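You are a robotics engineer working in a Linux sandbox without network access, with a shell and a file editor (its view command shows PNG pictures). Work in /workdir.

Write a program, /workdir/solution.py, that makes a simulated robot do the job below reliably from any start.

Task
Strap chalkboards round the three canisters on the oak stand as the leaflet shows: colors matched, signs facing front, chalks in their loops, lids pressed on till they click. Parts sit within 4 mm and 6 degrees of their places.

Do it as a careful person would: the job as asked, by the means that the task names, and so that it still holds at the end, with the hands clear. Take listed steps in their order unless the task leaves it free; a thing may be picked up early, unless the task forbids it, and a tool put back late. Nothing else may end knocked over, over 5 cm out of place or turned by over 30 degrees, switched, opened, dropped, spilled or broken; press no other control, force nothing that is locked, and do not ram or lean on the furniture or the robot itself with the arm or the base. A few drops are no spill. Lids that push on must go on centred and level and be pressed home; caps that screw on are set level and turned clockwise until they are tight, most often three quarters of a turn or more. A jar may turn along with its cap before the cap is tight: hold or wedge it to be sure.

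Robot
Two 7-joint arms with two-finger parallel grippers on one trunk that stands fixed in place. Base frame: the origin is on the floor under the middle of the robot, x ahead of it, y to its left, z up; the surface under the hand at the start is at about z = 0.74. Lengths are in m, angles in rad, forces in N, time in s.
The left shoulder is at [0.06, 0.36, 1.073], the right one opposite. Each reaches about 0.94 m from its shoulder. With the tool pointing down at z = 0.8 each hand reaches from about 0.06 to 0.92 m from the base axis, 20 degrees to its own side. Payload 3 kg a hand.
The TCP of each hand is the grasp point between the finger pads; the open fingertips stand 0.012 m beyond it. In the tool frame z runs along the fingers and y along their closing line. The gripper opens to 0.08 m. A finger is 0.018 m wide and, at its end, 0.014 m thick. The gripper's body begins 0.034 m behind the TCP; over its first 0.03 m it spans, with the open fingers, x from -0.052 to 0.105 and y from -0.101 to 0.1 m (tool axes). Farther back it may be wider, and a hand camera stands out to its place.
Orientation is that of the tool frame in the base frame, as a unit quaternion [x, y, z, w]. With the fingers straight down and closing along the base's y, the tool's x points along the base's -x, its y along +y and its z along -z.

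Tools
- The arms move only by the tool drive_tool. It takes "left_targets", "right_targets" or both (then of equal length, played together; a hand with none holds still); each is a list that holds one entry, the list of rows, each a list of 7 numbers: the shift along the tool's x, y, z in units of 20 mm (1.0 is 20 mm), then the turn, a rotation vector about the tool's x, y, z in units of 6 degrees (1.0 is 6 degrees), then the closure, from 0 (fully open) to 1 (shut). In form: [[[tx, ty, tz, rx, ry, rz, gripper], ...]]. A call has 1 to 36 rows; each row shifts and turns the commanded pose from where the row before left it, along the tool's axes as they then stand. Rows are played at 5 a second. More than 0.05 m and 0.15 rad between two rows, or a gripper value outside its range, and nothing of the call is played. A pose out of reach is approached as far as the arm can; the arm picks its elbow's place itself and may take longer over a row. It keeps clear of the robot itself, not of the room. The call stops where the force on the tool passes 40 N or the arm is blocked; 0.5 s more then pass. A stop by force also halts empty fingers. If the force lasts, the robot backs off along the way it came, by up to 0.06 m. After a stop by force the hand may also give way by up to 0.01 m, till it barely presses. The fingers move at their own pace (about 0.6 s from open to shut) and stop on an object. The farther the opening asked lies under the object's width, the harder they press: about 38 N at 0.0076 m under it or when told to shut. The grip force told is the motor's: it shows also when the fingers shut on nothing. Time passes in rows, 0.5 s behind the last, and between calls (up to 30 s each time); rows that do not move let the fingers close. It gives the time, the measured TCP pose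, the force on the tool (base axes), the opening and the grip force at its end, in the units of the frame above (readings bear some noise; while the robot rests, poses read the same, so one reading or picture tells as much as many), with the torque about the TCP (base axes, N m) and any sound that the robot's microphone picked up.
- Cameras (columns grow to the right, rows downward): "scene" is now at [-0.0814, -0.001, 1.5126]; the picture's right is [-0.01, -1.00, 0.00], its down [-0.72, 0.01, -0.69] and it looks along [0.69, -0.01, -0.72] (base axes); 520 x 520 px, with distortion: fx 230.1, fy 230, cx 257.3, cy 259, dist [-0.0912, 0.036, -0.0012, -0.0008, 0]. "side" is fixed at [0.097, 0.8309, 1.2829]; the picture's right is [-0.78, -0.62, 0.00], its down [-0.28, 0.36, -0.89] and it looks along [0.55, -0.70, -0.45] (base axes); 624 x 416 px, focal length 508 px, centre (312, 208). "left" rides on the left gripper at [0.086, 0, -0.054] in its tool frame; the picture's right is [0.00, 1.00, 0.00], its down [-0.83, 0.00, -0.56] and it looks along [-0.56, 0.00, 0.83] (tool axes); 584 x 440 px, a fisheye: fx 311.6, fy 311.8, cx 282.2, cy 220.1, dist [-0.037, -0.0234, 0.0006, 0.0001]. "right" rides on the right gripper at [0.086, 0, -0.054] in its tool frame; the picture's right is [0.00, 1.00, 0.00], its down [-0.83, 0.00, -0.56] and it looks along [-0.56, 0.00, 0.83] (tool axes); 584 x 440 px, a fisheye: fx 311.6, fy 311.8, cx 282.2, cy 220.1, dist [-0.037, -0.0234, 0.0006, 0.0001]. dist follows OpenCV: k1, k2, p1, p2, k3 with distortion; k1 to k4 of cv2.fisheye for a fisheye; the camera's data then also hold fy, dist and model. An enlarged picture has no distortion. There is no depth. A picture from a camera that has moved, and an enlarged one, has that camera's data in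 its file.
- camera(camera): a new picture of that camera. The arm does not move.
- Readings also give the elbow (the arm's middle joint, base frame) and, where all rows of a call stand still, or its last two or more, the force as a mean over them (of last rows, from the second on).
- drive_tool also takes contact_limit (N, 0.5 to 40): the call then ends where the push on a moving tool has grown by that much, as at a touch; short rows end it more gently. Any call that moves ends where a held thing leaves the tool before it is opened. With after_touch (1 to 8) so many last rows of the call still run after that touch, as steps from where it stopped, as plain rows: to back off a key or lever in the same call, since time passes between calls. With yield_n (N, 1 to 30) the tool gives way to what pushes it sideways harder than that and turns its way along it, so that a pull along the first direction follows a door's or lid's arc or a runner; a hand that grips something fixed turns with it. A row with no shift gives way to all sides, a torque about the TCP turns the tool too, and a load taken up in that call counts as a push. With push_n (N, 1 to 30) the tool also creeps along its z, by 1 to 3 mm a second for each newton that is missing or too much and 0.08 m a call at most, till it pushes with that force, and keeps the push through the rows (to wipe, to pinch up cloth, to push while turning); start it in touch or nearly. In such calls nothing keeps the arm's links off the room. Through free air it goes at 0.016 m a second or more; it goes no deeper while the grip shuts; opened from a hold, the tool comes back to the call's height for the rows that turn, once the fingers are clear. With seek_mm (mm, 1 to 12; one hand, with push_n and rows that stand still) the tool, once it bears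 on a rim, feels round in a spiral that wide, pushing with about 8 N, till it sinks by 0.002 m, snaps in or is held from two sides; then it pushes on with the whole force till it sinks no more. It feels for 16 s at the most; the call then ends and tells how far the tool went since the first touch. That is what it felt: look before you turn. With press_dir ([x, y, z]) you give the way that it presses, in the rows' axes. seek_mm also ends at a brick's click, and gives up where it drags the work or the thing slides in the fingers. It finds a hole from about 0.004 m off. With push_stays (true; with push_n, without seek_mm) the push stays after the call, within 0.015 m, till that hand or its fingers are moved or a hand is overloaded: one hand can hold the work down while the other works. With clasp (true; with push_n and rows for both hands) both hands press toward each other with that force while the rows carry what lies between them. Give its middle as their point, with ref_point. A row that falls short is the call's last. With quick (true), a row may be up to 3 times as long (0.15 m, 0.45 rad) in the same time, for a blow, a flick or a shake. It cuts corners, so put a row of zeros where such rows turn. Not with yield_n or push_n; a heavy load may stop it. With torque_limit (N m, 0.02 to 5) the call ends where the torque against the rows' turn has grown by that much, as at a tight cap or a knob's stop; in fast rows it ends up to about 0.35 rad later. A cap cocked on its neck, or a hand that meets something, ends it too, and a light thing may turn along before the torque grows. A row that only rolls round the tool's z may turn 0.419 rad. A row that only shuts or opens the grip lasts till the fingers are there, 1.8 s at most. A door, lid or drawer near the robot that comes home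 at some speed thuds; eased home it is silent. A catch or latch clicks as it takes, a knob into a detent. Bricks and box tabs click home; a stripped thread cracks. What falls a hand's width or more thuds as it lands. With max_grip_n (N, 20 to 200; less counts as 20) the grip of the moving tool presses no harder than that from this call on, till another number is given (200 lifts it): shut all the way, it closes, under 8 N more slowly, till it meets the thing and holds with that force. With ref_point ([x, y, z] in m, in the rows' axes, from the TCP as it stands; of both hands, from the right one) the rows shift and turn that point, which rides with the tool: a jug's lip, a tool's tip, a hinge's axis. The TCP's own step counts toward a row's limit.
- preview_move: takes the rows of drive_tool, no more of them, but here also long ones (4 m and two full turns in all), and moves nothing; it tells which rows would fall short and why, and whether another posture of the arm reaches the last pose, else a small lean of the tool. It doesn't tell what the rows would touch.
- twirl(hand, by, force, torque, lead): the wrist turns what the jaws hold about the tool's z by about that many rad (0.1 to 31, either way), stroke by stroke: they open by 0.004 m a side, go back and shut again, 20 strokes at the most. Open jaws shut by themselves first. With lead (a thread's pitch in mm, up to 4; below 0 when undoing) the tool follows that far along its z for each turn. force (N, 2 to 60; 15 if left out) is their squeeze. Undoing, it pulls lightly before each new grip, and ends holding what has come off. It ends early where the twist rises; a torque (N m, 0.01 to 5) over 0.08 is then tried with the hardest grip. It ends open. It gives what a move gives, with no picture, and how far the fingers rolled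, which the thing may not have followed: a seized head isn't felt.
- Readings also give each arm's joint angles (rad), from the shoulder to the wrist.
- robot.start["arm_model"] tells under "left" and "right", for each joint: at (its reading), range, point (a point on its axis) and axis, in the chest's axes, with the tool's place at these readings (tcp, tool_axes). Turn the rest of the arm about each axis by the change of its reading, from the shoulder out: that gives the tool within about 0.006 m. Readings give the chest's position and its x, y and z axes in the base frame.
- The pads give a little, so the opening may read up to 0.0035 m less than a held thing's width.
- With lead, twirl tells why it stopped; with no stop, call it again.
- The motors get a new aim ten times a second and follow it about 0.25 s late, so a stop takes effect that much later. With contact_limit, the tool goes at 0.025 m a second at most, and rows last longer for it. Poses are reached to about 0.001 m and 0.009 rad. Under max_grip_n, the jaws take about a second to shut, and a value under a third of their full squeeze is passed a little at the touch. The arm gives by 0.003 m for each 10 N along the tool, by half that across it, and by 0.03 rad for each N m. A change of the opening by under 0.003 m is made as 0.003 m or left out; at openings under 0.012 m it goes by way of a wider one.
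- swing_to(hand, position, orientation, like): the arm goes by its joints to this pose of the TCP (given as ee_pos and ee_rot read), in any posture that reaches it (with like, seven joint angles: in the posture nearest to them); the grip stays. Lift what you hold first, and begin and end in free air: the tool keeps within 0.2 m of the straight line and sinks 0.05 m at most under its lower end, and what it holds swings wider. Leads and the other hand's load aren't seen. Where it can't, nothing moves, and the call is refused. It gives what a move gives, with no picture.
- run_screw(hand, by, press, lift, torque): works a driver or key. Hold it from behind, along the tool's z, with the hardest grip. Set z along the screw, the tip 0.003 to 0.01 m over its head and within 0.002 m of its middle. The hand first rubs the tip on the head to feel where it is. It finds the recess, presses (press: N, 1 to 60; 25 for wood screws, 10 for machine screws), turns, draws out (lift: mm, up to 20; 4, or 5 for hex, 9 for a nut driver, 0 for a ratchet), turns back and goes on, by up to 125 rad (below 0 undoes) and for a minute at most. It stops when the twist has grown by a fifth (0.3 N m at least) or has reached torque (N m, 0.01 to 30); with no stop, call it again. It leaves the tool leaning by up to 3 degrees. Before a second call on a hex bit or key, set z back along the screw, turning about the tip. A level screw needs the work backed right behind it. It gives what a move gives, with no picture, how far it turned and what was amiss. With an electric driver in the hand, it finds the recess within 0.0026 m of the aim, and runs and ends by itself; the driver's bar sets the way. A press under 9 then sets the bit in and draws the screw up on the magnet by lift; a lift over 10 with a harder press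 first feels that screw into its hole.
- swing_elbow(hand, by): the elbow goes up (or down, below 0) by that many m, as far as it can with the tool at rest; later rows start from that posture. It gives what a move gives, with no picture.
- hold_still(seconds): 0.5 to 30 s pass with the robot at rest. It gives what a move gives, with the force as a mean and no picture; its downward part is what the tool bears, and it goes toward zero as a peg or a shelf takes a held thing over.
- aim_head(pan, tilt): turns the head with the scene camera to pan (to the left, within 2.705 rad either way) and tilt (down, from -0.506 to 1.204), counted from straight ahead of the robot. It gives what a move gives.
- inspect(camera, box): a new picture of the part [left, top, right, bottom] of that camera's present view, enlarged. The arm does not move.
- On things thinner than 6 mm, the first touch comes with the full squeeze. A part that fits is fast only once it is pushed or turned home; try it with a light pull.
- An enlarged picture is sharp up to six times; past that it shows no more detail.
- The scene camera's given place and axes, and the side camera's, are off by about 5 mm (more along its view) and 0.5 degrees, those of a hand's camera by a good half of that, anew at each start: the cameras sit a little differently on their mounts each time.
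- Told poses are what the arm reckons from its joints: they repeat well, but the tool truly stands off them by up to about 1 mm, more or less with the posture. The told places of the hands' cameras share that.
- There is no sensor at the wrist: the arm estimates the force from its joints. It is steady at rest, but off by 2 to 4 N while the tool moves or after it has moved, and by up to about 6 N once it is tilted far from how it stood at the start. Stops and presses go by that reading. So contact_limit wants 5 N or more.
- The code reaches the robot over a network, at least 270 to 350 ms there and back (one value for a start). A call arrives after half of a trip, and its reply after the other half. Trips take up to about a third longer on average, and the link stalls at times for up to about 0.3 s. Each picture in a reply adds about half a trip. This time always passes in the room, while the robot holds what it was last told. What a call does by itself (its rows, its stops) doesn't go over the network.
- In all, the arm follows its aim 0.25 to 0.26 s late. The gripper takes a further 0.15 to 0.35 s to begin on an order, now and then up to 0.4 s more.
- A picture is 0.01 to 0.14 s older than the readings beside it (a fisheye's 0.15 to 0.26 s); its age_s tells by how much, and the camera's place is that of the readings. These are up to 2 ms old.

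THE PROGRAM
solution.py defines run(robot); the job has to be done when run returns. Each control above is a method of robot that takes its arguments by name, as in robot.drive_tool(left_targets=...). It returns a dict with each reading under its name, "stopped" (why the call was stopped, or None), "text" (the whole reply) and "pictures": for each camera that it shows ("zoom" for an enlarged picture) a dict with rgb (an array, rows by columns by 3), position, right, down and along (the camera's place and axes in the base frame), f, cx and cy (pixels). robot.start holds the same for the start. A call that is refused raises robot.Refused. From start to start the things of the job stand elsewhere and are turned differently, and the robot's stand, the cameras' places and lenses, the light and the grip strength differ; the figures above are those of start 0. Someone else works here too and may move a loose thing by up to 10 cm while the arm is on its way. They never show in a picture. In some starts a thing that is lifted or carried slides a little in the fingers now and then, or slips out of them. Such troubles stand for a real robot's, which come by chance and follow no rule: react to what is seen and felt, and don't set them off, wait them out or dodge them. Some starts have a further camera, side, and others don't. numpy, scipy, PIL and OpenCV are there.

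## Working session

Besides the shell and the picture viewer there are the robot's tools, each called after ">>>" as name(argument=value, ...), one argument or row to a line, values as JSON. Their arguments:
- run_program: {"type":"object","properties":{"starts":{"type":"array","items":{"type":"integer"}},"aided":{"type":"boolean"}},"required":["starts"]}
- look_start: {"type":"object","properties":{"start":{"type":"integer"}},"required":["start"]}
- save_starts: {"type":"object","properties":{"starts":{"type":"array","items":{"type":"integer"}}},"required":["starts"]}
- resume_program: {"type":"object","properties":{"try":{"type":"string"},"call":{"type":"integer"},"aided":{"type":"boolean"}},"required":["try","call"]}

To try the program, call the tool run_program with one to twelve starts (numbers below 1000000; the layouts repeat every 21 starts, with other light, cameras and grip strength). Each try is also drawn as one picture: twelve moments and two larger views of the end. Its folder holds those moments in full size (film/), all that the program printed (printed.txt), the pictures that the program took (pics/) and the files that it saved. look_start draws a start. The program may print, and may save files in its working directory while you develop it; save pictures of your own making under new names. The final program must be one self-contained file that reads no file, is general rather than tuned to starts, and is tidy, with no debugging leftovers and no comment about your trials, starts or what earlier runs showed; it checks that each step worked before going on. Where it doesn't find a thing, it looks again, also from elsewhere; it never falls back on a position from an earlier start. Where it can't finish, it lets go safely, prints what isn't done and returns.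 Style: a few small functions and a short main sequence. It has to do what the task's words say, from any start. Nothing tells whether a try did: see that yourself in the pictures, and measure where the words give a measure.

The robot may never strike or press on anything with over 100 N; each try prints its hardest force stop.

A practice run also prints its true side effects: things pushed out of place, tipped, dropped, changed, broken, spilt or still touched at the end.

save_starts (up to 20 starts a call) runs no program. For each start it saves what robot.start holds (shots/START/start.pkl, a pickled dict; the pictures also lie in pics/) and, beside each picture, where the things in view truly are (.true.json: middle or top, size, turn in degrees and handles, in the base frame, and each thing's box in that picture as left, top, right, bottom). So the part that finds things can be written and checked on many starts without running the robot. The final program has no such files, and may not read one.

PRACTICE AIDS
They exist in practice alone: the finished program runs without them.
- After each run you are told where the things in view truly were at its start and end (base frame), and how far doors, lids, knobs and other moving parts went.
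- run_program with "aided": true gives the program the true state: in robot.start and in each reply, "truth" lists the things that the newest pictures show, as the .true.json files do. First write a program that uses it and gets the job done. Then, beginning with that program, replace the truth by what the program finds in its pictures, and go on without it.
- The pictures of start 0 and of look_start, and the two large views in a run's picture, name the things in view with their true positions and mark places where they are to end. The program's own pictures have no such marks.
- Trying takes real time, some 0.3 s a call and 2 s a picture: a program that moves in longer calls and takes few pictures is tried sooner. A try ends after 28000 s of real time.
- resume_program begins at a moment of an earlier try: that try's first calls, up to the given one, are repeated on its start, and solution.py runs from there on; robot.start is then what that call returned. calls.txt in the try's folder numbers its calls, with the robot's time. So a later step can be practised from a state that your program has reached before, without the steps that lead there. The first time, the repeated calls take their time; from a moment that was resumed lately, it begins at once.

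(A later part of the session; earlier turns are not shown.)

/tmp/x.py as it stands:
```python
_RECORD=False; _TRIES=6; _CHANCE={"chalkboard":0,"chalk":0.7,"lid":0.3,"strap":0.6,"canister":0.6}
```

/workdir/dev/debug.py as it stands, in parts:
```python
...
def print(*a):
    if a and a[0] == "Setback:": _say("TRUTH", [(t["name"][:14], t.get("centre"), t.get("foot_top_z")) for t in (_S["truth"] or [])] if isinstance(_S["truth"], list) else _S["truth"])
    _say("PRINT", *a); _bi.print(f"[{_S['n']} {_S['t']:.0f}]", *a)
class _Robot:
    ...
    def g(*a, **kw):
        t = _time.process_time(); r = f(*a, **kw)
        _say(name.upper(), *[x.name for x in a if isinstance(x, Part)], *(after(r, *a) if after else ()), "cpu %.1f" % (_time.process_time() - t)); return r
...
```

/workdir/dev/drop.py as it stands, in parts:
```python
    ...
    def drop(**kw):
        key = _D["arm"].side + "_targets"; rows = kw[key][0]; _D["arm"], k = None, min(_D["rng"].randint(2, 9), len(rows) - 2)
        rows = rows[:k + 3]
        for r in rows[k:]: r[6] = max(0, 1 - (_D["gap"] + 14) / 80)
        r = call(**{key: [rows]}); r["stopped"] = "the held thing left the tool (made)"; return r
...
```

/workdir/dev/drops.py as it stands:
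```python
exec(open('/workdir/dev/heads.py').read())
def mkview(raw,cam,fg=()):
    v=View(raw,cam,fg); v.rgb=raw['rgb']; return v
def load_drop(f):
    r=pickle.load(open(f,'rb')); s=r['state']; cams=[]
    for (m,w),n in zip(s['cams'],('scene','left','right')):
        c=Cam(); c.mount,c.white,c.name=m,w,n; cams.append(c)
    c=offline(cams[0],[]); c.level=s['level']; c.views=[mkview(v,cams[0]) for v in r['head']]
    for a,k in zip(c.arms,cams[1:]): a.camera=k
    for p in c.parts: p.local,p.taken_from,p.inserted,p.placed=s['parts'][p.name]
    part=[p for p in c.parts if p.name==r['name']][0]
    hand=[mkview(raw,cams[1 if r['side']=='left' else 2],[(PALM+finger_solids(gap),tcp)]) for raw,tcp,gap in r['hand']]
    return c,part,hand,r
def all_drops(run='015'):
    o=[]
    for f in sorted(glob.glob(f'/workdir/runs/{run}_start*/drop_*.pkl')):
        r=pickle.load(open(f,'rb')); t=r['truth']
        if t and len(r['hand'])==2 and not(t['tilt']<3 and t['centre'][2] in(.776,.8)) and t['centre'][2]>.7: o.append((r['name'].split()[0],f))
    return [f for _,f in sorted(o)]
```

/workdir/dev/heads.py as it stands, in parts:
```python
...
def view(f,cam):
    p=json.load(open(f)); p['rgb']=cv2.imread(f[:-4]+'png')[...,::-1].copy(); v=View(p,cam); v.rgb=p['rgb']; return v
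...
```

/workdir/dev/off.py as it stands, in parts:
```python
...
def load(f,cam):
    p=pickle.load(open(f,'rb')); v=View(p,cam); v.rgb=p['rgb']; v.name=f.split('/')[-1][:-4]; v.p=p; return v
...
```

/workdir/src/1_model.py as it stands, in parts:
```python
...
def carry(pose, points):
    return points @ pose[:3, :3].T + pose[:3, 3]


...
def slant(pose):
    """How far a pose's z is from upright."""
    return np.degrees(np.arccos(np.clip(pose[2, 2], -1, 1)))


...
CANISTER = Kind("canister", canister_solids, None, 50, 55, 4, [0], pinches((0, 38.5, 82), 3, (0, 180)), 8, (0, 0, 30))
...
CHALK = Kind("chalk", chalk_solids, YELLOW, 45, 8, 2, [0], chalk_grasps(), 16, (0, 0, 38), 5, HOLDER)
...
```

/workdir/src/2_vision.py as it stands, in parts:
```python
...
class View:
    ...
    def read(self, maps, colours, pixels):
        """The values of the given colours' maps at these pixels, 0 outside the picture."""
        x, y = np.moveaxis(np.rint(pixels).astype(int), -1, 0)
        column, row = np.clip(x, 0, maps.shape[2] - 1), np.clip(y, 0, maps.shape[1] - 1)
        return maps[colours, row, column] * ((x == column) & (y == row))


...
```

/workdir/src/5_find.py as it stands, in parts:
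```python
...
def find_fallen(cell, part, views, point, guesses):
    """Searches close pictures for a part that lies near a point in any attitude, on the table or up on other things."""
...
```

>>> run_program(
  starts=[24,33,25,35],
  aided=true,
)

```text
start 24: the program ran to its end; ended at 1896 s after 775 calls; force stops 0; side effects: none; picture: runs/018_start24/film.png
truly, at the start (base frame, m): oak stand middle [0.735, -0.014, 0.758], turned -98.0 degrees; green enamel canister middle [0.654, 0.254, 0.785], turned -94.0 degrees; leather strap middle [0.827, -0.296, 0.749], turned -97.0 degrees; green bordered chalkboard middle [0.569, -0.083, 0.8], turned -79.0 degrees; yellow chalk middle [0.523, -0.237, 0.776], turned -106.0 degrees; pink enamel canister middle [0.768, 0.249, 0.785], turned -97.0 degrees; leather strap middle [0.696, -0.313, 0.749], turned -104.0 degrees; pink bordered chalkboard middle [0.53, 0.124, 0.8], turned -79.0 degrees; yellow chalk middle [0.512, -0.275, 0.776], turned -106.0 degrees; blue enamel canister middle [0.529, 0.246, 0.785], turned -84.0 degrees; leather strap middle [0.541, -0.448, 0.749], turned -90.0 degrees; blue bordered chalkboard middle [0.549, 0.02, 0.8], turned -79.0 degrees; yellow chalk middle [0.501, -0.313, 0.776], turned -106.0 degrees; green knobbed lid middle [0.801, 0.397, 0.758], turned -22.0 degrees; pink knobbed lid middle [0.539, 0.405, 0.758], turned 117.0 degrees; blue knobbed lid middle [0.675, 0.387, 0.758], turned 36.0 degrees
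truly, at the end (base frame, m): oak stand middle [0.735, -0.014, 0.758], turned -98.0 degrees; green enamel canister middle [0.579, 0.19, 0.792], turned -82.0 degrees; leather strap middle [0.828, -0.296, 0.749], turned -97.0 degrees; green bordered chalkboard middle [0.568, -0.083, 0.8], turned -79.0 degrees; yellow chalk middle [0.523, -0.237, 0.776], turned -106.0 degrees; pink enamel canister middle [0.731, -0.013, 0.795], turned -122.0 degrees; leather strap middle [0.727, -0.021, 0.811], turned -98.0 degrees; pink bordered chalkboard middle [0.68, -0.006, 0.82], turned -98.0 degrees; yellow chalk middle [0.772, -0.333, 0.745], turned -37.0 degrees; blue enamel canister middle [0.716, -0.128, 0.795], turned -8.0 degrees; leather strap middle [0.711, -0.136, 0.811], turned -98.0 degrees; blue bordered chalkboard middle [0.664, -0.121, 0.82], turned -98.0 degrees; yellow chalk middle [0.725, -0.066, 0.836], turned -90.0 degrees; green knobbed lid middle [0.801, 0.397, 0.758], turned -22.0 degrees; pink knobbed lid middle [0.593, 0.27, 0.758], turned 91.0 degrees; blue knobbed lid middle [0.716, -0.128, 0.851], turned -119.0 degrees
[68 161] Setback: the left arm was stopped: the held thing left the tool (made)
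[85 224] Setback: no hand can take the canister (green) to its place
[95 264] Setback: no hand can take the canister (green) to its place
[105 302] Setback: no hand can take the canister (green) to its place
[115 338] Setback: no hand can take the canister (green) to its place
[125 378] Setback: no hand can take the canister (green) to its place
[168 475] Setback: the right arm was stopped: the held thing left the tool (made)
[240 641] Setback: the right arm was stopped: the held thing left the tool (made)
[342 849] Setback: the left arm was stopped: the held thing left the tool (made)
[399 999] Setback: the lid (pink) was not found
[456 1153] Setback: the lid (pink) was not found
[513 1302] Setback: the lid (pink) was not found
[570 1449] Setback: the lid (pink) was not found
[627 1592] Setback: the lid (pink) was not found
[673 1674] Setback: the right arm was stopped: the held thing left the tool (made)
[724 1764] Setback: the right arm was stopped: the held thing left the tool (made)
[734 1784] Setback: no hand can take the chalk (blue) to its place
[744 1810] Setback: no hand can take the chalk (blue) to its place
[754 1835] Setback: no hand can take the chalk (blue) to its place
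[764 1861] Setback: no hand can take the chalk (blue) to its place
[774 1887] Setback: no hand can take the chalk (blue) to its place
[774 1887] Not done: canister (green), strap (green), chalkboard (green), lid (green), lid (pink), chalk (green), chalk (blue)

start 33: the program ran to its end; ended at 3810 s after 1483 calls; force stops 0; side effects: pantry chalk on the floor; picture: runs/018_start33/film.png
truly, at the start (base frame, m): oak stand middle [0.724, -0.03, 0.758], turned -90.0 degrees; green enamel canister middle [0.647, 0.244, 0.785], turned -86.0 degrees; leather strap middle [0.809, -0.321, 0.749], turned -122.0 degrees; green bordered chalkboard middle [0.524, -0.09, 0.8], turned -100.0 degrees; yellow chalk middle [0.521, -0.198, 0.776], turned -106.0 degrees; pink enamel canister middle [0.776, 0.231, 0.785], turned 118.0 degrees; leather strap middle [0.659, -0.346, 0.749], turned -90.0 degrees; pink bordered chalkboard middle [0.558, 0.117, 0.8], turned -100.0 degrees; yellow chalk middle [0.511, -0.237, 0.776], turned -106.0 degrees; blue enamel canister middle [0.526, 0.237, 0.785], turned -83.0 degrees; leather strap middle [0.54, -0.387, 0.749], turned -92.0 degrees; blue bordered chalkboard middle [0.541, 0.013, 0.8], turned -100.0 degrees; yellow chalk middle [0.5, -0.275, 0.776], turned -106.0 degrees; green knobbed lid middle [0.788, 0.366, 0.758], turned 17.0 degrees; pink knobbed lid middle [0.533, 0.386, 0.758], turned 8.0 degrees; blue knobbed lid middle [0.668, 0.377, 0.758], turned -12.0 degrees
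truly, at the end (base frame, m): oak stand middle [0.724, -0.03, 0.758], turned -90.0 degrees; green enamel canister middle [0.721, 0.086, 0.795], turned -105.0 degrees; leather strap middle [0.717, -0.153, 0.811], turned -90.0 degrees; green bordered chalkboard middle [0.669, 0.085, 0.82], turned -89.0 degrees; yellow chalk middle [0.723, 0.033, 0.836], turned -57.0 degrees; pink enamel canister middle [0.629, 0.29, 0.784], turned -98.0 degrees; leather strap middle [0.718, 0.078, 0.811], turned -89.0 degrees; pink bordered chalkboard middle [0.559, 0.117, 0.8], turned -99.0 degrees; yellow chalk middle [0.51, -0.237, 0.776], turned -106.0 degrees; blue enamel canister middle [0.721, -0.145, 0.795], turned -123.0 degrees; leather strap middle [0.54, -0.387, 0.749], turned -92.0 degrees; blue bordered chalkboard middle [0.668, -0.145, 0.82], turned -90.0 degrees; yellow chalk middle [0.39, -0.292, 0.005], turned 43.0 degrees; green knobbed lid middle [0.705, 0.351, 0.767], turned 4.0 degrees; pink knobbed lid middle [0.533, 0.386, 0.758], turned 8.0 degrees; blue knobbed lid middle [0.652, 0.385, 0.758], turned -11.0 degrees
[91 198] Setback: the left arm was stopped: the held thing left the tool (made)
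[108 259] Setback: no hand can take the canister (pink) to its place
[118 304] Setback: no hand can take the canister (pink) to its place
[128 345] Setback: no hand can take the canister (pink) to its place
[138 384] Setback: no hand can take the canister (pink) to its place
[148 429] Setback: no hand can take the canister (pink) to its place
[193 529] Setback: the right arm was stopped: the held thing left the tool (made)
[244 651] Setback: the right arm was stopped: the held thing left the tool (made)
[363 888] Setback: the left arm was stopped: the held thing left the tool (made)
[413 1010] Setback: the lid (green) was not found
[463 1128] Setback: the lid (green) was not found
[513 1248] Setback: the lid (green) was not found
[532 1309] Setback: the left arm was stopped: stopped in row 5 (left hand): the held thing left the tool; the commanded pose is now the measured one
[584 1438] Setback: the lid (green) was not found
[595 1454] Setback: the fingers met something above the lid (blue)
[654 1621] Setback: the lid (blue) was not found
[711 1781] Setback: the lid (blue) was not found
[768 1937] Setback: the lid (blue) was not found
[825 2103] Setback: the lid (blue) was not found
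[882 2267] Setback: the lid (blue) was not found
[927 2340] Setback: the right arm was stopped: the held thing left the tool (made)
[1039 2627] Setback: the chalk (blue) was not found
[1144 2910] Setback: the chalk (blue) was not found
[1250 3191] Setback: the chalk (blue) was not found
[1369 3507] Setback: the chalk (blue) was not found
[1481 3810] Setback: the chalk (blue) was not found
[1481 3810] Not done: canister (pink), strap (pink), chalkboard (pink), lid (green), lid (pink), lid (blue), chalk (pink), chalk (blue)

start 25: the program ran to its end; ended at 1858 s after 661 calls; force stops 0; side effects: pantry blue on the floor; picture: runs/018_start25/film.png
truly, at the start (base frame, m): oak stand middle [0.776, -0.073, 0.758], turned -89.0 degrees; green enamel canister middle [0.655, 0.188, 0.785], turned -90.0 degrees; leather strap middle [0.893, -0.349, 0.749], turned -76.0 degrees; green bordered chalkboard middle [0.575, -0.136, 0.8], turned -95.0 degrees; yellow chalk middle [0.498, -0.232, 0.776], turned -93.0 degrees; pink enamel canister middle [0.778, 0.192, 0.785], turned 146.0 degrees; leather strap middle [0.726, -0.339, 0.749], turned -96.0 degrees; pink bordered chalkboard middle [0.595, 0.073, 0.8], turned -95.0 degrees; yellow chalk middle [0.496, -0.272, 0.776], turned -93.0 degrees; blue enamel canister middle [0.55, 0.212, 0.785], turned -90.0 degrees; leather strap middle [0.546, -0.442, 0.749], turned -65.0 degrees; blue bordered chalkboard middle [0.585, -0.031, 0.8], turned -95.0 degrees; yellow chalk middle [0.494, -0.312, 0.776], turned -93.0 degrees; green knobbed lid middle [0.783, 0.343, 0.758], turned 2.0 degrees; pink knobbed lid middle [0.551, 0.349, 0.758], turned 5.0 degrees; blue knobbed lid middle [0.669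, 0.366, 0.758], turned -9.0 degrees
truly, at the end (base frame, m): oak stand middle [0.776, -0.073, 0.758], turned -89.0 degrees; green enamel canister middle [0.705, 0.222, 0.784], turned 20.0 degrees; leather strap middle [0.893, -0.349, 0.749], turned -76.0 degrees; green bordered chalkboard middle [0.575, -0.136, 0.8], turned -95.0 degrees; yellow chalk middle [0.498, -0.232, 0.776], turned -93.0 degrees; pink enamel canister middle [0.772, -0.073, 0.795], turned 157.0 degrees; leather strap middle [0.768, -0.08, 0.811], turned -89.0 degrees; pink bordered chalkboard middle [0.72, -0.072, 0.82], turned -89.0 degrees; yellow chalk middle [0.496, -0.272, 0.776], turned -93.0 degrees; blue enamel canister middle [0.463, 0.331, 0.044], turned -160.0 degrees; leather strap middle [0.546, -0.442, 0.749], turned -65.0 degrees; blue bordered chalkboard middle [0.585, -0.031, 0.8], turned -95.0 degrees; yellow chalk middle [0.595, -0.229, 0.745], turned -44.0 degrees; green knobbed lid middle [0.783, 0.343, 0.758], turned 2.0 degrees; pink knobbed lid middle [0.772, -0.073, 0.851], turned -159.0 degrees; blue knobbed lid middle [0.669, 0.366, 0.758], turned -9.0 degrees
[69 167] Setback: the left arm was stopped: the held thing left the tool (made)
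[86 231] Setback: no hand can take the canister (green) to its place
[96 272] Setback: no hand can take the canister (green) to its place
[106 312] Setback: no hand can take the canister (green) to its place
[116 355] Setback: no hand can take the canister (green) to its place
[126 400] Setback: no hand can take the canister (green) to its place
[146 454] Setback: the left arm was stopped: the held thing left the tool (made)
[203 598] Setback: the right arm was stopped: the held thing left the tool (made)
[260 771] Setback: the canister (blue) was not found
[317 942] Setback: the canister (blue) was not found
[374 1111] Setback: the canister (blue) was not found
[431 1286] Setback: the canister (blue) was not found
[488 1459] Setback: the canister (blue) was not found
[508 1492] Setback: the right arm was stopped: the held thing left the tool (made)
[610 1712] Setback: the right arm was stopped: the held thing left the tool (made)
[620 1731] Setback: no hand can take the chalk (pink) to its place
[630 1757] Setback: no hand can take the chalk (pink) to its place
[640 1783] Setback: no hand can take the chalk (pink) to its place
[650 1813] Setback: no hand can take the chalk (pink) to its place
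[660 1843] Setback: no hand can take the chalk (pink) to its place
[660 1843] Not done: canister (green), canister (blue), strap (green), strap (blue), chalkboard (green), chalkboard (blue), lid (green), lid (blue), chalk (green), chalk (pink), chalk (blue)

start 35: the program ran to its end; ended at 1360 s after 557 calls; force stops 0; side effects: none; picture: runs/018_start35/film.png
truly, at the start (base frame, m): oak stand middle [0.776, -0.023, 0.758], turned -87.0 degrees; green enamel canister middle [0.705, 0.238, 0.785], turned -90.0 degrees; leather strap middle [0.876, -0.305, 0.749], turned -120.0 degrees; green bordered chalkboard middle [0.594, -0.09, 0.8], turned -90.0 degrees; yellow chalk middle [0.551, -0.225, 0.776], turned -82.0 degrees; pink enamel canister middle [0.833, 0.262, 0.785], turned -88.0 degrees; leather strap middle [0.725, -0.303, 0.749], turned -82.0 degrees; pink bordered chalkboard middle [0.594, 0.12, 0.8], turned -90.0 degrees; yellow chalk middle [0.556, -0.265, 0.776], turned -82.0 degrees; blue enamel canister middle [0.569, 0.244, 0.785], turned 112.0 degrees; leather strap middle [0.67, -0.455, 0.749], turned -106.0 degrees; blue bordered chalkboard middle [0.594, 0.015, 0.8], turned -90.0 degrees; yellow chalk middle [0.562, -0.305, 0.776], turned -82.0 degrees; green knobbed lid middle [0.845, 0.378, 0.758], turned -16.0 degrees; pink knobbed lid middle [0.569, 0.389, 0.758], turned -3.0 degrees; blue knobbed lid middle [0.707, 0.383, 0.758], turned 18.0 degrees
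truly, at the end (base frame, m): oak stand middle [0.776, -0.023, 0.758], turned -87.0 degrees; green enamel canister middle [0.768, 0.092, 0.795], turned -106.0 degrees; leather strap middle [0.876, -0.305, 0.749], turned -120.0 degrees; green bordered chalkboard middle [0.717, 0.089, 0.82], turned -88.0 degrees; yellow chalk middle [0.772, 0.041, 0.836], turned 43.0 degrees; pink enamel canister middle [0.87, 0.19, 0.784], turned -142.0 degrees; leather strap middle [0.765, 0.084, 0.811], turned -88.0 degrees; pink bordered chalkboard middle [0.594, 0.12, 0.8], turned -90.0 degrees; yellow chalk middle [0.557, -0.265, 0.776], turned -81.0 degrees; blue enamel canister middle [0.779, -0.139, 0.795], turned 42.0 degrees; leather strap middle [0.776, -0.147, 0.811], turned -86.0 degrees; blue bordered chalkboard middle [0.727, -0.143, 0.82], turned -86.0 degrees; yellow chalk middle [0.783, -0.19, 0.836], turned 172.0 degrees; green knobbed lid middle [0.768, 0.092, 0.851], turned 2.0 degrees; pink knobbed lid middle [0.569, 0.389, 0.758], turned -3.0 degrees; blue knobbed lid middle [0.779, -0.139, 0.851], turned -112.0 degrees
[89 203] Setback: the left arm was stopped: the held thing left the tool (made)
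[106 268] Setback: no hand can take the canister (pink) to its place
[116 315] Setback: no hand can take the canister (pink) to its place
[126 358] Setback: no hand can take the canister (pink) to its place
[136 405] Setback: no hand can take the canister (pink) to its place
[146 444] Setback: no hand can take the canister (pink) to its place
[199 563] Setback: the right arm was stopped: the held thing left the tool (made)
[272 732] Setback: the right arm was stopped: the held thing left the tool (made)
[375 945] Setback: the left arm was stopped: the held thing left the tool (made)
[427 1072] Setback: the left arm was stopped: the held thing left the tool (made)
[525 1291] Setback: the right arm was stopped: the held thing left the tool (made)
[556 1360] Not done: canister (pink), strap (pink), chalkboard (pink), lid (pink), chalk (pink)
```

```bash
cd /workdir
for r in runs/018_start*; do echo == $r; grep "DROPPED\|FIND_FALLEN" $r/log.txt | sed 's/array//g; s/   */ /g; s/.foot_top_z.: //; s/stand \[.*//' | awk '{k=$0; sub(/^\[[^]]*\]/,"",k); if ($0 ~ /DROPPED/) n=0; if (n++<5) print}' | cut -c1-175; done
```

```text
== runs/018_start24
[ 68 161.0] DROPPED canister (green) [686.6 127.4 981.3] {'centre': [0.582, 0.184, 0.794], 'yaw': -87.0, 'tilt': 165, [0.738, 0.85]} 
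[ 78 180.3] FIND_FALLEN canister (green) False at [688. 164. 749.46] None cpu 54.0
[ 85 224.0] FIND_FALLEN canister (green) True at [588. 172. 749.46] (([582.19, 183.38, 791.81]), 'tilt 165', 'share 0.82') cpu 17.9
[ 95 263.6] FIND_FALLEN canister (green) True at [583.56 183.54 791.65] (([582.04, 183.82, 792.16]), 'tilt 164', 'share 0.84') cpu 17.6
[105 301.5] FIND_FALLEN canister (green) True at [583.17 183.49 792. ] (([582.07, 184.01, 792.14]), 'tilt 164', 'share 0.82') cpu 16.2
[168 475.2] DROPPED canister (blue) [591. 51.9 999.6] {'centre': [0.645, 0.093, 0.785], 'yaw': -42.0, 'tilt': 0, [0.74, 0.83]} 
[178 495.5] FIND_FALLEN canister (blue) True at [645.47 92.59 784.45] (([645.23, 93.15, 784.21]), 'tilt 0', 'share 0.77') cpu 63.5
[240 640.6] DROPPED strap (blue) [ 583.9 -269.1 928.4] {'centre': [0.627, -0.303, 0.749], 'yaw': -101.0, 'tilt': 0, [0.74, 0.758]} 
[250 661.7] FIND_FALLEN strap (blue) True at [ 626.84 -303.33 748.52] (([ 627.04, -303.59, 748.74]), 'tilt 0', 'share 0.97') cpu 34.4
[342 848.8] DROPPED lid (pink) [610.6 224.1 955.4] {'centre': [0.593, 0.27, 0.758], 'yaw': 91.0, 'tilt': 0, [0.74, 0.776]} 
[352 865.2] FIND_FALLEN lid (pink) False at [592.75 269.14 756.93] None cpu 40.6
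[359 908.1] FIND_FALLEN lid (pink) False at [1004. 28. 749.46] None cpu 10.1
[409 1015.0] FIND_FALLEN lid (pink) False at [592.83 269.17 756.87] None cpu 41.1
[416 1059.8] FIND_FALLEN lid (pink) False at [1004. 16. 749.46] None cpu 10.6
[673 1673.7] DROPPED chalk (pink) [ 571.7 -231.5 979.1] {'centre': [0.534, -0.276, 0.795], 'yaw': -102.0, 'tilt': 0, [0.764, 0.826]} 
[683 1690.7] FIND_FALLEN chalk (pink) True at [ 550.57 -284.16 775.16] (([ 533.62, -277.01, 794.03]), 'tilt 0', 'share 0.93') cpu 2.6
[724 1763.5] DROPPED chalk (blue) [ 709.2 -181.2 971.7] {'centre': [0.772, -0.333, 0.745], 'yaw': -37.0, 'tilt': 90, [0.74, 0.751]} 
[734 1783.8] FIND_FALLEN chalk (blue) True at [ 776. -308. 749.46] (([ 772.15, -334.91, 744.16]), 'tilt 89', 'share 0.80') cpu 2.0
[744 1809.8] FIND_FALLEN chalk (blue) True at [ 771.43 -333.84 744.16] (([ 772.14, -334.44, 744.87]), 'tilt 91', 'share 0.79') cpu 2.2
[754 1835.2] FIND_FALLEN chalk (blue) True at [ 770.73 -333.61 744.84] (([ 772.31, -334.66, 743.42]), 'tilt 92', 'share 0.79') cpu 2.0
[764 1860.7] FIND_FALLEN chalk (blue) True at [ 772.38 -334.1 743.41] (([ 772.11, -334.63, 744.01]), 'tilt 92', 'share 0.80') cpu 2.2
== runs/018_start25
[ 69 166.7] DROPPED canister (green) [686. 96.8 981.3] {'centre': [0.662, 0.183, 0.784], 'yaw': -115.0, 'tilt': 85, [0.718, 0.85]} 
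[ 79 187.4] FIND_FALLEN canister (green) True at [700. 136. 749.71] (([662.05, 182.76, 783.43]), 'tilt 85', 'share 0.69') cpu 59.8
[ 86 230.8] FIND_FALLEN canister (green) True at [662.05 182.76 783.43] (([662.18, 182.59, 783.3 ]), 'tilt 85', 'share 0.78') cpu 18.3
[ 96 271.8] FIND_FALLEN canister (green) True at [663.36 183.23 783.17] (([662.3 , 182.72, 783.33]), 'tilt 85', 'share 0.82') cpu 17.5
[106 312.1] FIND_FALLEN canister (green) True at [663.31 183.21 783.19] (([662.14, 182.41, 782.97]), 'tilt 85', 'share 0.83') cpu 17.8
[146 453.6] DROPPED canister (pink) [738.3 -31.7 968.2] {'centre': [0.771, 0.036, 0.802], 'yaw': 148.0, 'tilt': 13, [0.745, 0.86]} 
[156 473.0] FIND_FALLEN canister (pink) True at [764. 0. 749.71] (([771.12, 36.02, 802.26]), 'tilt 13', 'share 0.76') cpu 56.3
[163 516.0] FIND_FALLEN canister (pink) True at [771.12 36.02 802.26] (([771.34, 36. , 802.17]), 'tilt 12', 'share 0.81') cpu 14.8
[203 598.1] DROPPED canister (blue) [567.6 113.7 991.4] {'centre': [0.463, 0.331, 0.044], 'yaw': -160.0, 'tilt': 85, [-0.017, 0.105]} 
[213 617.3] FIND_FALLEN canister (blue) False at [567.5 113.7 749.71] None cpu 52.2
[220 661.5] FIND_FALLEN canister (blue) False at [980. -64. 749.71] None cpu 44.6
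[270 788.2] FIND_FALLEN canister (blue) False at [567.5 113.7 749.71] None cpu 38.4
[277 831.8] FIND_FALLEN canister (blue) False at [980. -64. 749.71] None cpu 40.0
[508 1492.4] DROPPED strap (pink) [ 691.2 -250.7 926.3] {'centre': [0.727, -0.3, 0.759], 'yaw': -88.0, 'tilt': 14, [0.733, 0.785]} 
[518 1515.2] FIND_FALLEN strap (pink) True at [ 704. -264. 749.71] (([ 727.19, -300.57, 758.95]), 'tilt 14', 'share 0.96') cpu 35.4
[610 1711.9] DROPPED chalk (pink) [ 603.2 -234.7 974.3] {'centre': [0.595, -0.229, 0.745], 'yaw': -44.0, 'tilt': 90, [0.738, 0.752]} 
[620 1730.7] FIND_FALLEN chalk (pink) True at [ 600. -232. 749.71] (([ 596.02, -230.25, 744.56]), 'tilt 91', 'share 0.79') cpu 1.9
[630 1756.8] FIND_FALLEN chalk (pink) True at [ 595. -229.75 744.56] (([ 595.93, -230.05, 744.26]), 'tilt 89', 'share 0.78') cpu 2.2
[640 1783.3] FIND_FALLEN chalk (pink) True at [ 595.29 -229.72 744.26] (([ 595.98, -229.91, 744.34]), 'tilt 91', 'share 0.71') cpu 6.5
[650 1812.9] FIND_FALLEN chalk (pink) True at [ 595.33 -229.68 744.33] (([ 595.57, -229.93, 745.98]), 'tilt 90', 'share 0.71') cpu 6.5
== runs/018_start33
[ 91 197.8] DROPPED canister (pink) [701.4 184.2 989.1] {'centre': [0.629, 0.29, 0.784], 'yaw': -98.0, 'tilt': 85, [0.718, 0.85]} 
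[101 216.6] FIND_FALLEN canister (pink) True at [700. 260. 749.06] (([627.84, 290.31, 782.46]), 'tilt 84', 'share 0.74') cpu 58.7
[108 258.8] FIND_FALLEN canister (pink) True at [627.84 290.31 782.46] (([627.39, 290.54, 782.37]), 'tilt 85', 'share 0.73') cpu 56.9
[118 303.6] FIND_FALLEN canister (pink) True at [627.65 290.7 782.3 ] (([627.4 , 290.82, 782.51]), 'tilt 85', 'share 0.82') cpu 19.3
[128 345.1] FIND_FALLEN canister (pink) True at [627.51 290.62 782.42] (([627.49, 290.59, 782.1 ]), 'tilt 85', 'share 0.86') cpu 17.4
[193 528.8] DROPPED strap (green) [ 622.6 -259.4 925.5] {'centre': [0.672, -0.295, 0.749], 'yaw': -88.0, 'tilt': 0, [0.74, 0.758]} 
[203 550.7] FIND_FALLEN strap (green) True at [ 672.2 -294.46 748.1 ] (([ 671.99, -294.83, 748.68]), 'tilt 0', 'share 0.97') cpu 49.7
[244 650.9] DROPPED strap (blue) [ 673.3 -169.8 930.1] {'centre': [0.744, -0.246, 0.767], 'yaw': -108.0, 'tilt': 22, [0.736, 0.798]} 
[254 671.2] FIND_FALLEN strap (blue) True at [ 732. -216. 749.06] (([ 743.77, -245.94, 766.11]), 'tilt 22', 'share 0.95') cpu 32.5
[363 887.8] DROPPED lid (green) [702. 310.2 949.9] {'centre': [0.706, 0.357, 0.767], 'yaw': 9.0, 'tilt': 18, [0.733, 0.801]} 
[373 904.9] FIND_FALLEN lid (green) False at [724. 360. 749.06] None cpu 32.4
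[423 1024.6] FIND_FALLEN lid (green) False at [724. 360. 749.06] None cpu 33.3
[473 1142.7] FIND_FALLEN lid (green) False at [724. 360. 749.06] None cpu 28.1
[523 1263.0] FIND_FALLEN lid (green) True at [724. 360. 749.06] (([705.01, 357.38, 764.49]), 'tilt 18', 'share 0.62') cpu 34.4
[927 2339.8] DROPPED chalk (blue) [ 550.8 -255.4 966.2] {'centre': [0.39, -0.292, 0.005], 'yaw': 43.0, 'tilt': 90, [-0.001, 0.011]} 
[937 2358.4] FIND_FALLEN chalk (blue) False at [ 550.9 -255.5 749.06] None cpu 5.7
[943 2372.6] FIND_FALLEN chalk (blue) False at [ 404. -624. 749.06] None cpu 15.3
[950 2400.8] FIND_FALLEN chalk (blue) False at [ 500. -712. 749.06] None cpu 14.5
[962 2434.4] FIND_FALLEN chalk (blue) False at [ 448. -428. 749.06] None cpu 9.4
== runs/018_start35
[ 89 203.4] DROPPED canister (pink) [755.1 241.3 990.1] {'centre': [0.87, 0.19, 0.784], 'yaw': -142.0, 'tilt': 85, [0.72, 0.848]} 
[ 99 223.9] FIND_FALLEN canister (pink) True at [832. 212. 749.39] (([870.38, 190.35, 782.33]), 'tilt 84', 'share 0.76') cpu 58.1
[106 267.8] FIND_FALLEN canister (pink) True at [870.38 190.35 782.33] (([869.57, 190.67, 783.05]), 'tilt 85', 'share 0.73') cpu 59.0
[116 315.4] FIND_FALLEN canister (pink) True at [869.38 190.05 783.15] (([869.57, 190.61, 783.67]), 'tilt 85', 'share 0.78') cpu 18.1
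[126 357.7] FIND_FALLEN canister (pink) True at [868.74 190.01 783.77] (([869.66, 190.54, 783.56]), 'tilt 85', 'share 0.78') cpu 52.6
[199 562.9] DROPPED strap (green) [ 660.5 -224.9 928.7] {'centre': [0.688, -0.296, 0.762], 'yaw': -101.0, 'tilt': 16, [0.74, 0.784]} 
[209 584.7] FIND_FALLEN strap (green) True at [ 676. -252. 749.39] (([ 688.36, -297.13, 761.91]), 'tilt 16', 'share 0.87') cpu 41.6
[272 731.6] DROPPED strap (blue) [ 725.3 -142.1 931.2] {'centre': [0.774, -0.148, 0.811], 'yaw': -89.0, 'tilt': 0, [0.802, 0.82]} 
[282 750.8] FIND_FALLEN strap (blue) True at [ 773.71 -148.66 811.33] (([ 773.76, -149.27, 811.84]), 'tilt 0', 'share 0.89') cpu 28.1
[375 945.4] DROPPED lid (green) [755.7 326.4 954.1] {'centre': [0.75, 0.378, 0.77], 'yaw': -16.0, 'tilt': 23, [0.735, 0.804]} 
[385 965.8] FIND_FALLEN lid (green) True at [768. 380. 749.39] (([750.28, 377.93, 767.61]), 'tilt 23', 'share 0.65') cpu 28.9
[427 1071.7] DROPPED lid (blue) [710.8 276. 969.5] {'centre': [0.709, 0.298, 0.758], 'yaw': -7.0, 'tilt': 0, [0.74, 0.776]} 
[437 1089.9] FIND_FALLEN lid (blue) True at [708.38 297.21 756.88] (([709.51, 297.71, 756.03]), 'tilt 0', 'share 0.68') cpu 34.4
[525 1291.2] DROPPED chalk (blue) [ 755.5 -193.7 973.5] {'centre': [0.73, -0.206, 0.764], 'yaw': -67.0, 'tilt': 90, [0.758, 0.77]} 
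[535 1310.1] FIND_FALLEN chalk (blue) True at [ 760. -200. 749.39] (([ 729.69, -206.55, 764.92]), 'tilt 90', 'share 0.89') cpu 2.3
```

```bash
cd /workdir; export OMP_NUM_THREADS=1; ls runs/018_start25/pics | sed -n 30,50p | tr '\n' ' '; grep -n "inspect" runs/018_start25/calls.txt | sed -n 30,40p | cut -c1-120; ls runs/018_start*/drop_*; python3 - <<'E'
import cv2,numpy as np
ims=[]
for r,ns in (('24',(82,)),('25',(83,)),('33',(105,)),('35',(103,)),('24',(731,)),('25',(617,)),('24',(349,)),('33',(370,))):
    import glob,os
    fs=sorted(glob.glob(f'runs/018_start{r}/v/*.png'),key=lambda f:abs(int(os.path.basename(f)[:-4])-ns[0]))
    ims.append(cv2.resize(cv2.imread(fs[0]),(450,450)))
cv2.imwrite('/tmp/a.png',np.vstack([np.hstack(ims[:4]),np.hstack(ims[4:])]))
E
```

```text
026_zoom.png 029_zoom.json 029_zoom.png 031_zoom.json 031_zoom.png 038_zoom.json 038_zoom.png 041_zoom.json 041_zoom.png 043_zoom.json 043_zoom.png 046_zoom.json 046_zoom.png 048_zoom.json 048_zoom.png 051_zoom.json 051_zoom.png 053_zoom.json 053_zoom.png 057_zoom.json 057_zoom.png 72:72 169.7 s inspect
75:75 178.4 s inspect
77:77 181.7 s inspect
82:82 223.4 s inspect
84:84 226.1 s inspect
87:87 256.5 s inspect
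88:88 257.0 s inspect
89:89 257.5 s inspect
92:92 264.5 s inspect
94:94 267.1 s inspect
97:97 296.8 s inspect
runs/018_start24/drop_63.pkl
runs/018_start24/drop_668.pkl
runs/018_start24/drop_719.pkl
runs/018_start25/drop_141.pkl
runs/018_start25/drop_198.pkl
runs/018_start25/drop_503.pkl
runs/018_start25/drop_605.pkl
runs/018_start25/drop_64.pkl
runs/018_start33/drop_239.pkl
runs/018_start33/drop_358.pkl
runs/018_start33/drop_86.pkl
runs/018_start33/drop_922.pkl
runs/018_start35/drop_194.pkl
runs/018_start35/drop_267.pkl
runs/018_start35/drop_370.pkl
runs/018_start35/drop_520.pkl
runs/018_start35/drop_84.pkl
```

View /tmp/a.png

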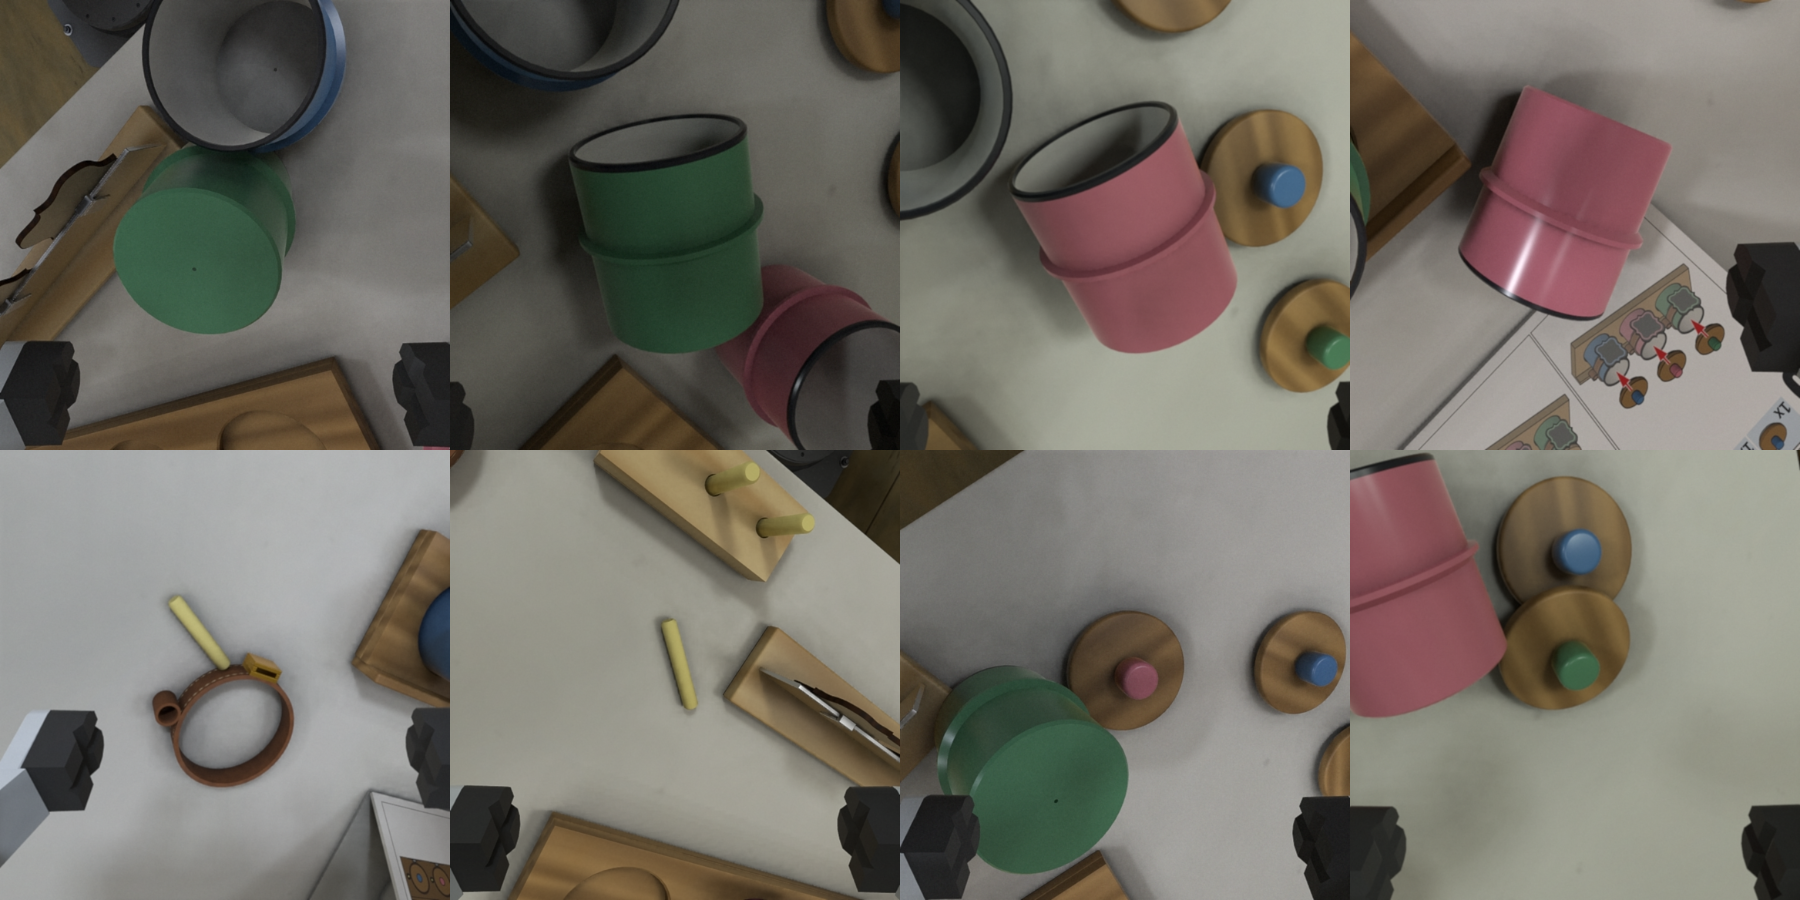

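```bash
cd /workdir; export OMP_NUM_THREADS=1; cat > dev/drops2.py <<'E'
# cases(run) -> recorded falls with the hunt's own views: (cell, part, views, record)
exec(open('/workdir/dev/drops.py').read())
def cases(pattern):
    for run in sorted(glob.glob('/workdir/runs/'+pattern)):
        log=open(run+'/log.txt').read().split('\n')
        for f in sorted(glob.glob(run+'/drop_*.pkl'),key=lambda f:int(f.split('_')[-1][:-4])):
            c,p,_,r=load_drop(f); t=r['truth']
            if not t or t['centre'][2]<.7: continue
            ctr=np.array(t['centre'])*1e3; best=None
            for l in log:
                m=re.match(r'\[ *(\d+) .*FIND_FALLEN '+re.escape(p.name)+r' \w+ at \[(.*?)\]',l)
                if m and int(m[1])>r['call'] and np.linalg.norm(np.array(m[2].split(),float)[:2]-ctr[:2])<50: best=int(m[1]); break
            if best is None: continue
            fs=[g for g in sorted(glob.glob(run+'/pics/*_zoom.json'),key=lambda g:int(g.split('/')[-1].split('_')[0])) if int(g.split('/')[-1].split('_')[0])<=best][-2:]
            arm=min(c.arms,key=lambda a:np.linalg.norm(ctr-a.shoulder))
            yield f,c,p,[view(g,arm.camera) for g in fs],r
E
cat > /tmp/t.py <<'E'
exec(open('/workdir/dev/drops2.py').read())
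out=[]
for f,c,p,h,r in cases('018_*'):
    ctr=np.array(r['truth']['centre'])*1e3
    if p.kind in (CANISTER,CHALK) and r['truth']['tilt']>60:
        find_fallen(c,p,h,ctr,[]); print(f[-25:],p.name,carry(p.pose,p.middle)-ctr,slant(p.pose),flush=True); out.append((f,p.pose))
import os
F=all_drops()
for i in range(15):
    if os.path.exists(f'/tmp/fall_{i}.pkl'):
        q=pickle.load(open(f'/tmp/fall_{i}.pkl','rb'))
        if q is not None: out.append((F[i],q))
pickle.dump(out,open('/workdir/dev/lying.pkl','wb')); print(len(out))
E
python3 /tmp/t.py; grep -n "fit#.*lid (pink)" runs/018_start24/log.txt | head -3 | cut -c1-100;  grep -n "fit#.*lid" runs/014_start5/log.txt | head -12 | cut -c1-70
```

```text
419:[327  825.4]  fit#1041 lid (pink) left [327] share 0.89 moved [ 0.1  -0.01 -0.84  0.17 -0.14 -0.
441:[352  865.2]  fit#1053 lid (pink) left [348, 350] share 0.52 moved [-0.29  0.63 -0.6   0.2   0.2
442:[352  865.2]  fit#1054 lid (pink) left [348, 350] share 0.52 moved [-0.29  0.63 -0.6   0.19  0.2
332:[288  535.6]  fit#340 lid (green) left [288] share 0.88 moved [ 1.
341:[297  552.3]  fit#341 lid (green) left [297] share 0.64 moved [ 0.
342:[297  552.3]  fit#342 lid (green) left [297] share 0.65 moved [-0.
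343:[297  552.3]  fit#343 lid (green) left [297] share 0.32 moved [ 0.
344:[297  552.3]  fit#344 lid (green) left [297] share 0.25 moved [ 1.
345:[297  552.3]  fit#345 lid (green) left [297] share 0.65 moved [ 0.
346:[297  552.3]  fit#346 lid (green) left [297] share 0.63 moved [ 0.
347:[297  552.3]  fit#347 lid (green) left [297] share 0.64 moved [ 0.
348:[297  552.3]  fit#348 lid (green) left [297] share 0.56 moved [ -0
349:[297  552.3]  fit#349 lid (green) left [297] share 0.64 moved [ 0.
350:[297  552.3]  fit#350 lid (green) left [297] share 0.30 moved [-1.
351:[297  552.3]  fit#351 lid (green) left [297] share 0.22 moved [ 2.Traceback (most recent call last):
  File "/tmp/t.py", line 6, in <module>
    find_fallen(c,p,h,ctr,[]); print(f[-25:],p.name,carry(p.pose,p.middle)-ctr,slant(p.pose),flush=True); out.append((f,p.pose))
                                                    ~~~~~^^^^^^^^^^^^^^^^^
  File "<string>", line 45, in carry
TypeError: 'NoneType' object is not subscriptable
```

```bash
cd /workdir; export OMP_NUM_THREADS=1; ls runs/018_start24/pics | awk -F_ '$1>=76 && $1<=90' | grep json | tr '\n' ' '; echo; ls runs/018_start24/v | sort -n | awk -F. '$1>=70 && $1<=90' | tr '\n' ' '; sed -n 76,90p runs/018_start24/calls.txt | tr '\n' ';'; python3 dev/show.py runs/018_start24 1041 1053 -c 3 -s 640
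```

```text
078_left.json 081_zoom.json 082_zoom.json 083_zoom.json 084_zoom.json 085_zoom.json 086_zoom.json 090_zoom.json 
70.png 71.png 74.png 76.png 81.png 83.png 86.png 87.png 88.png 76 175.4 s inspect;77 176.9 s drive_tool;78 180.3 s swing_to;79 213.5 s swing_to;80 215.7 s drive_tool;81 216.0 s inspect;82 218.4 s drive_tool;83 218.8 s inspect;84 220.2 s drive_tool;85 224.0 s swing_to;86 247.8 s inspect;87 248.3 s inspect;88 248.8 s inspect;89 254.0 s swing_to;90 256.0 s drive_tool;
```

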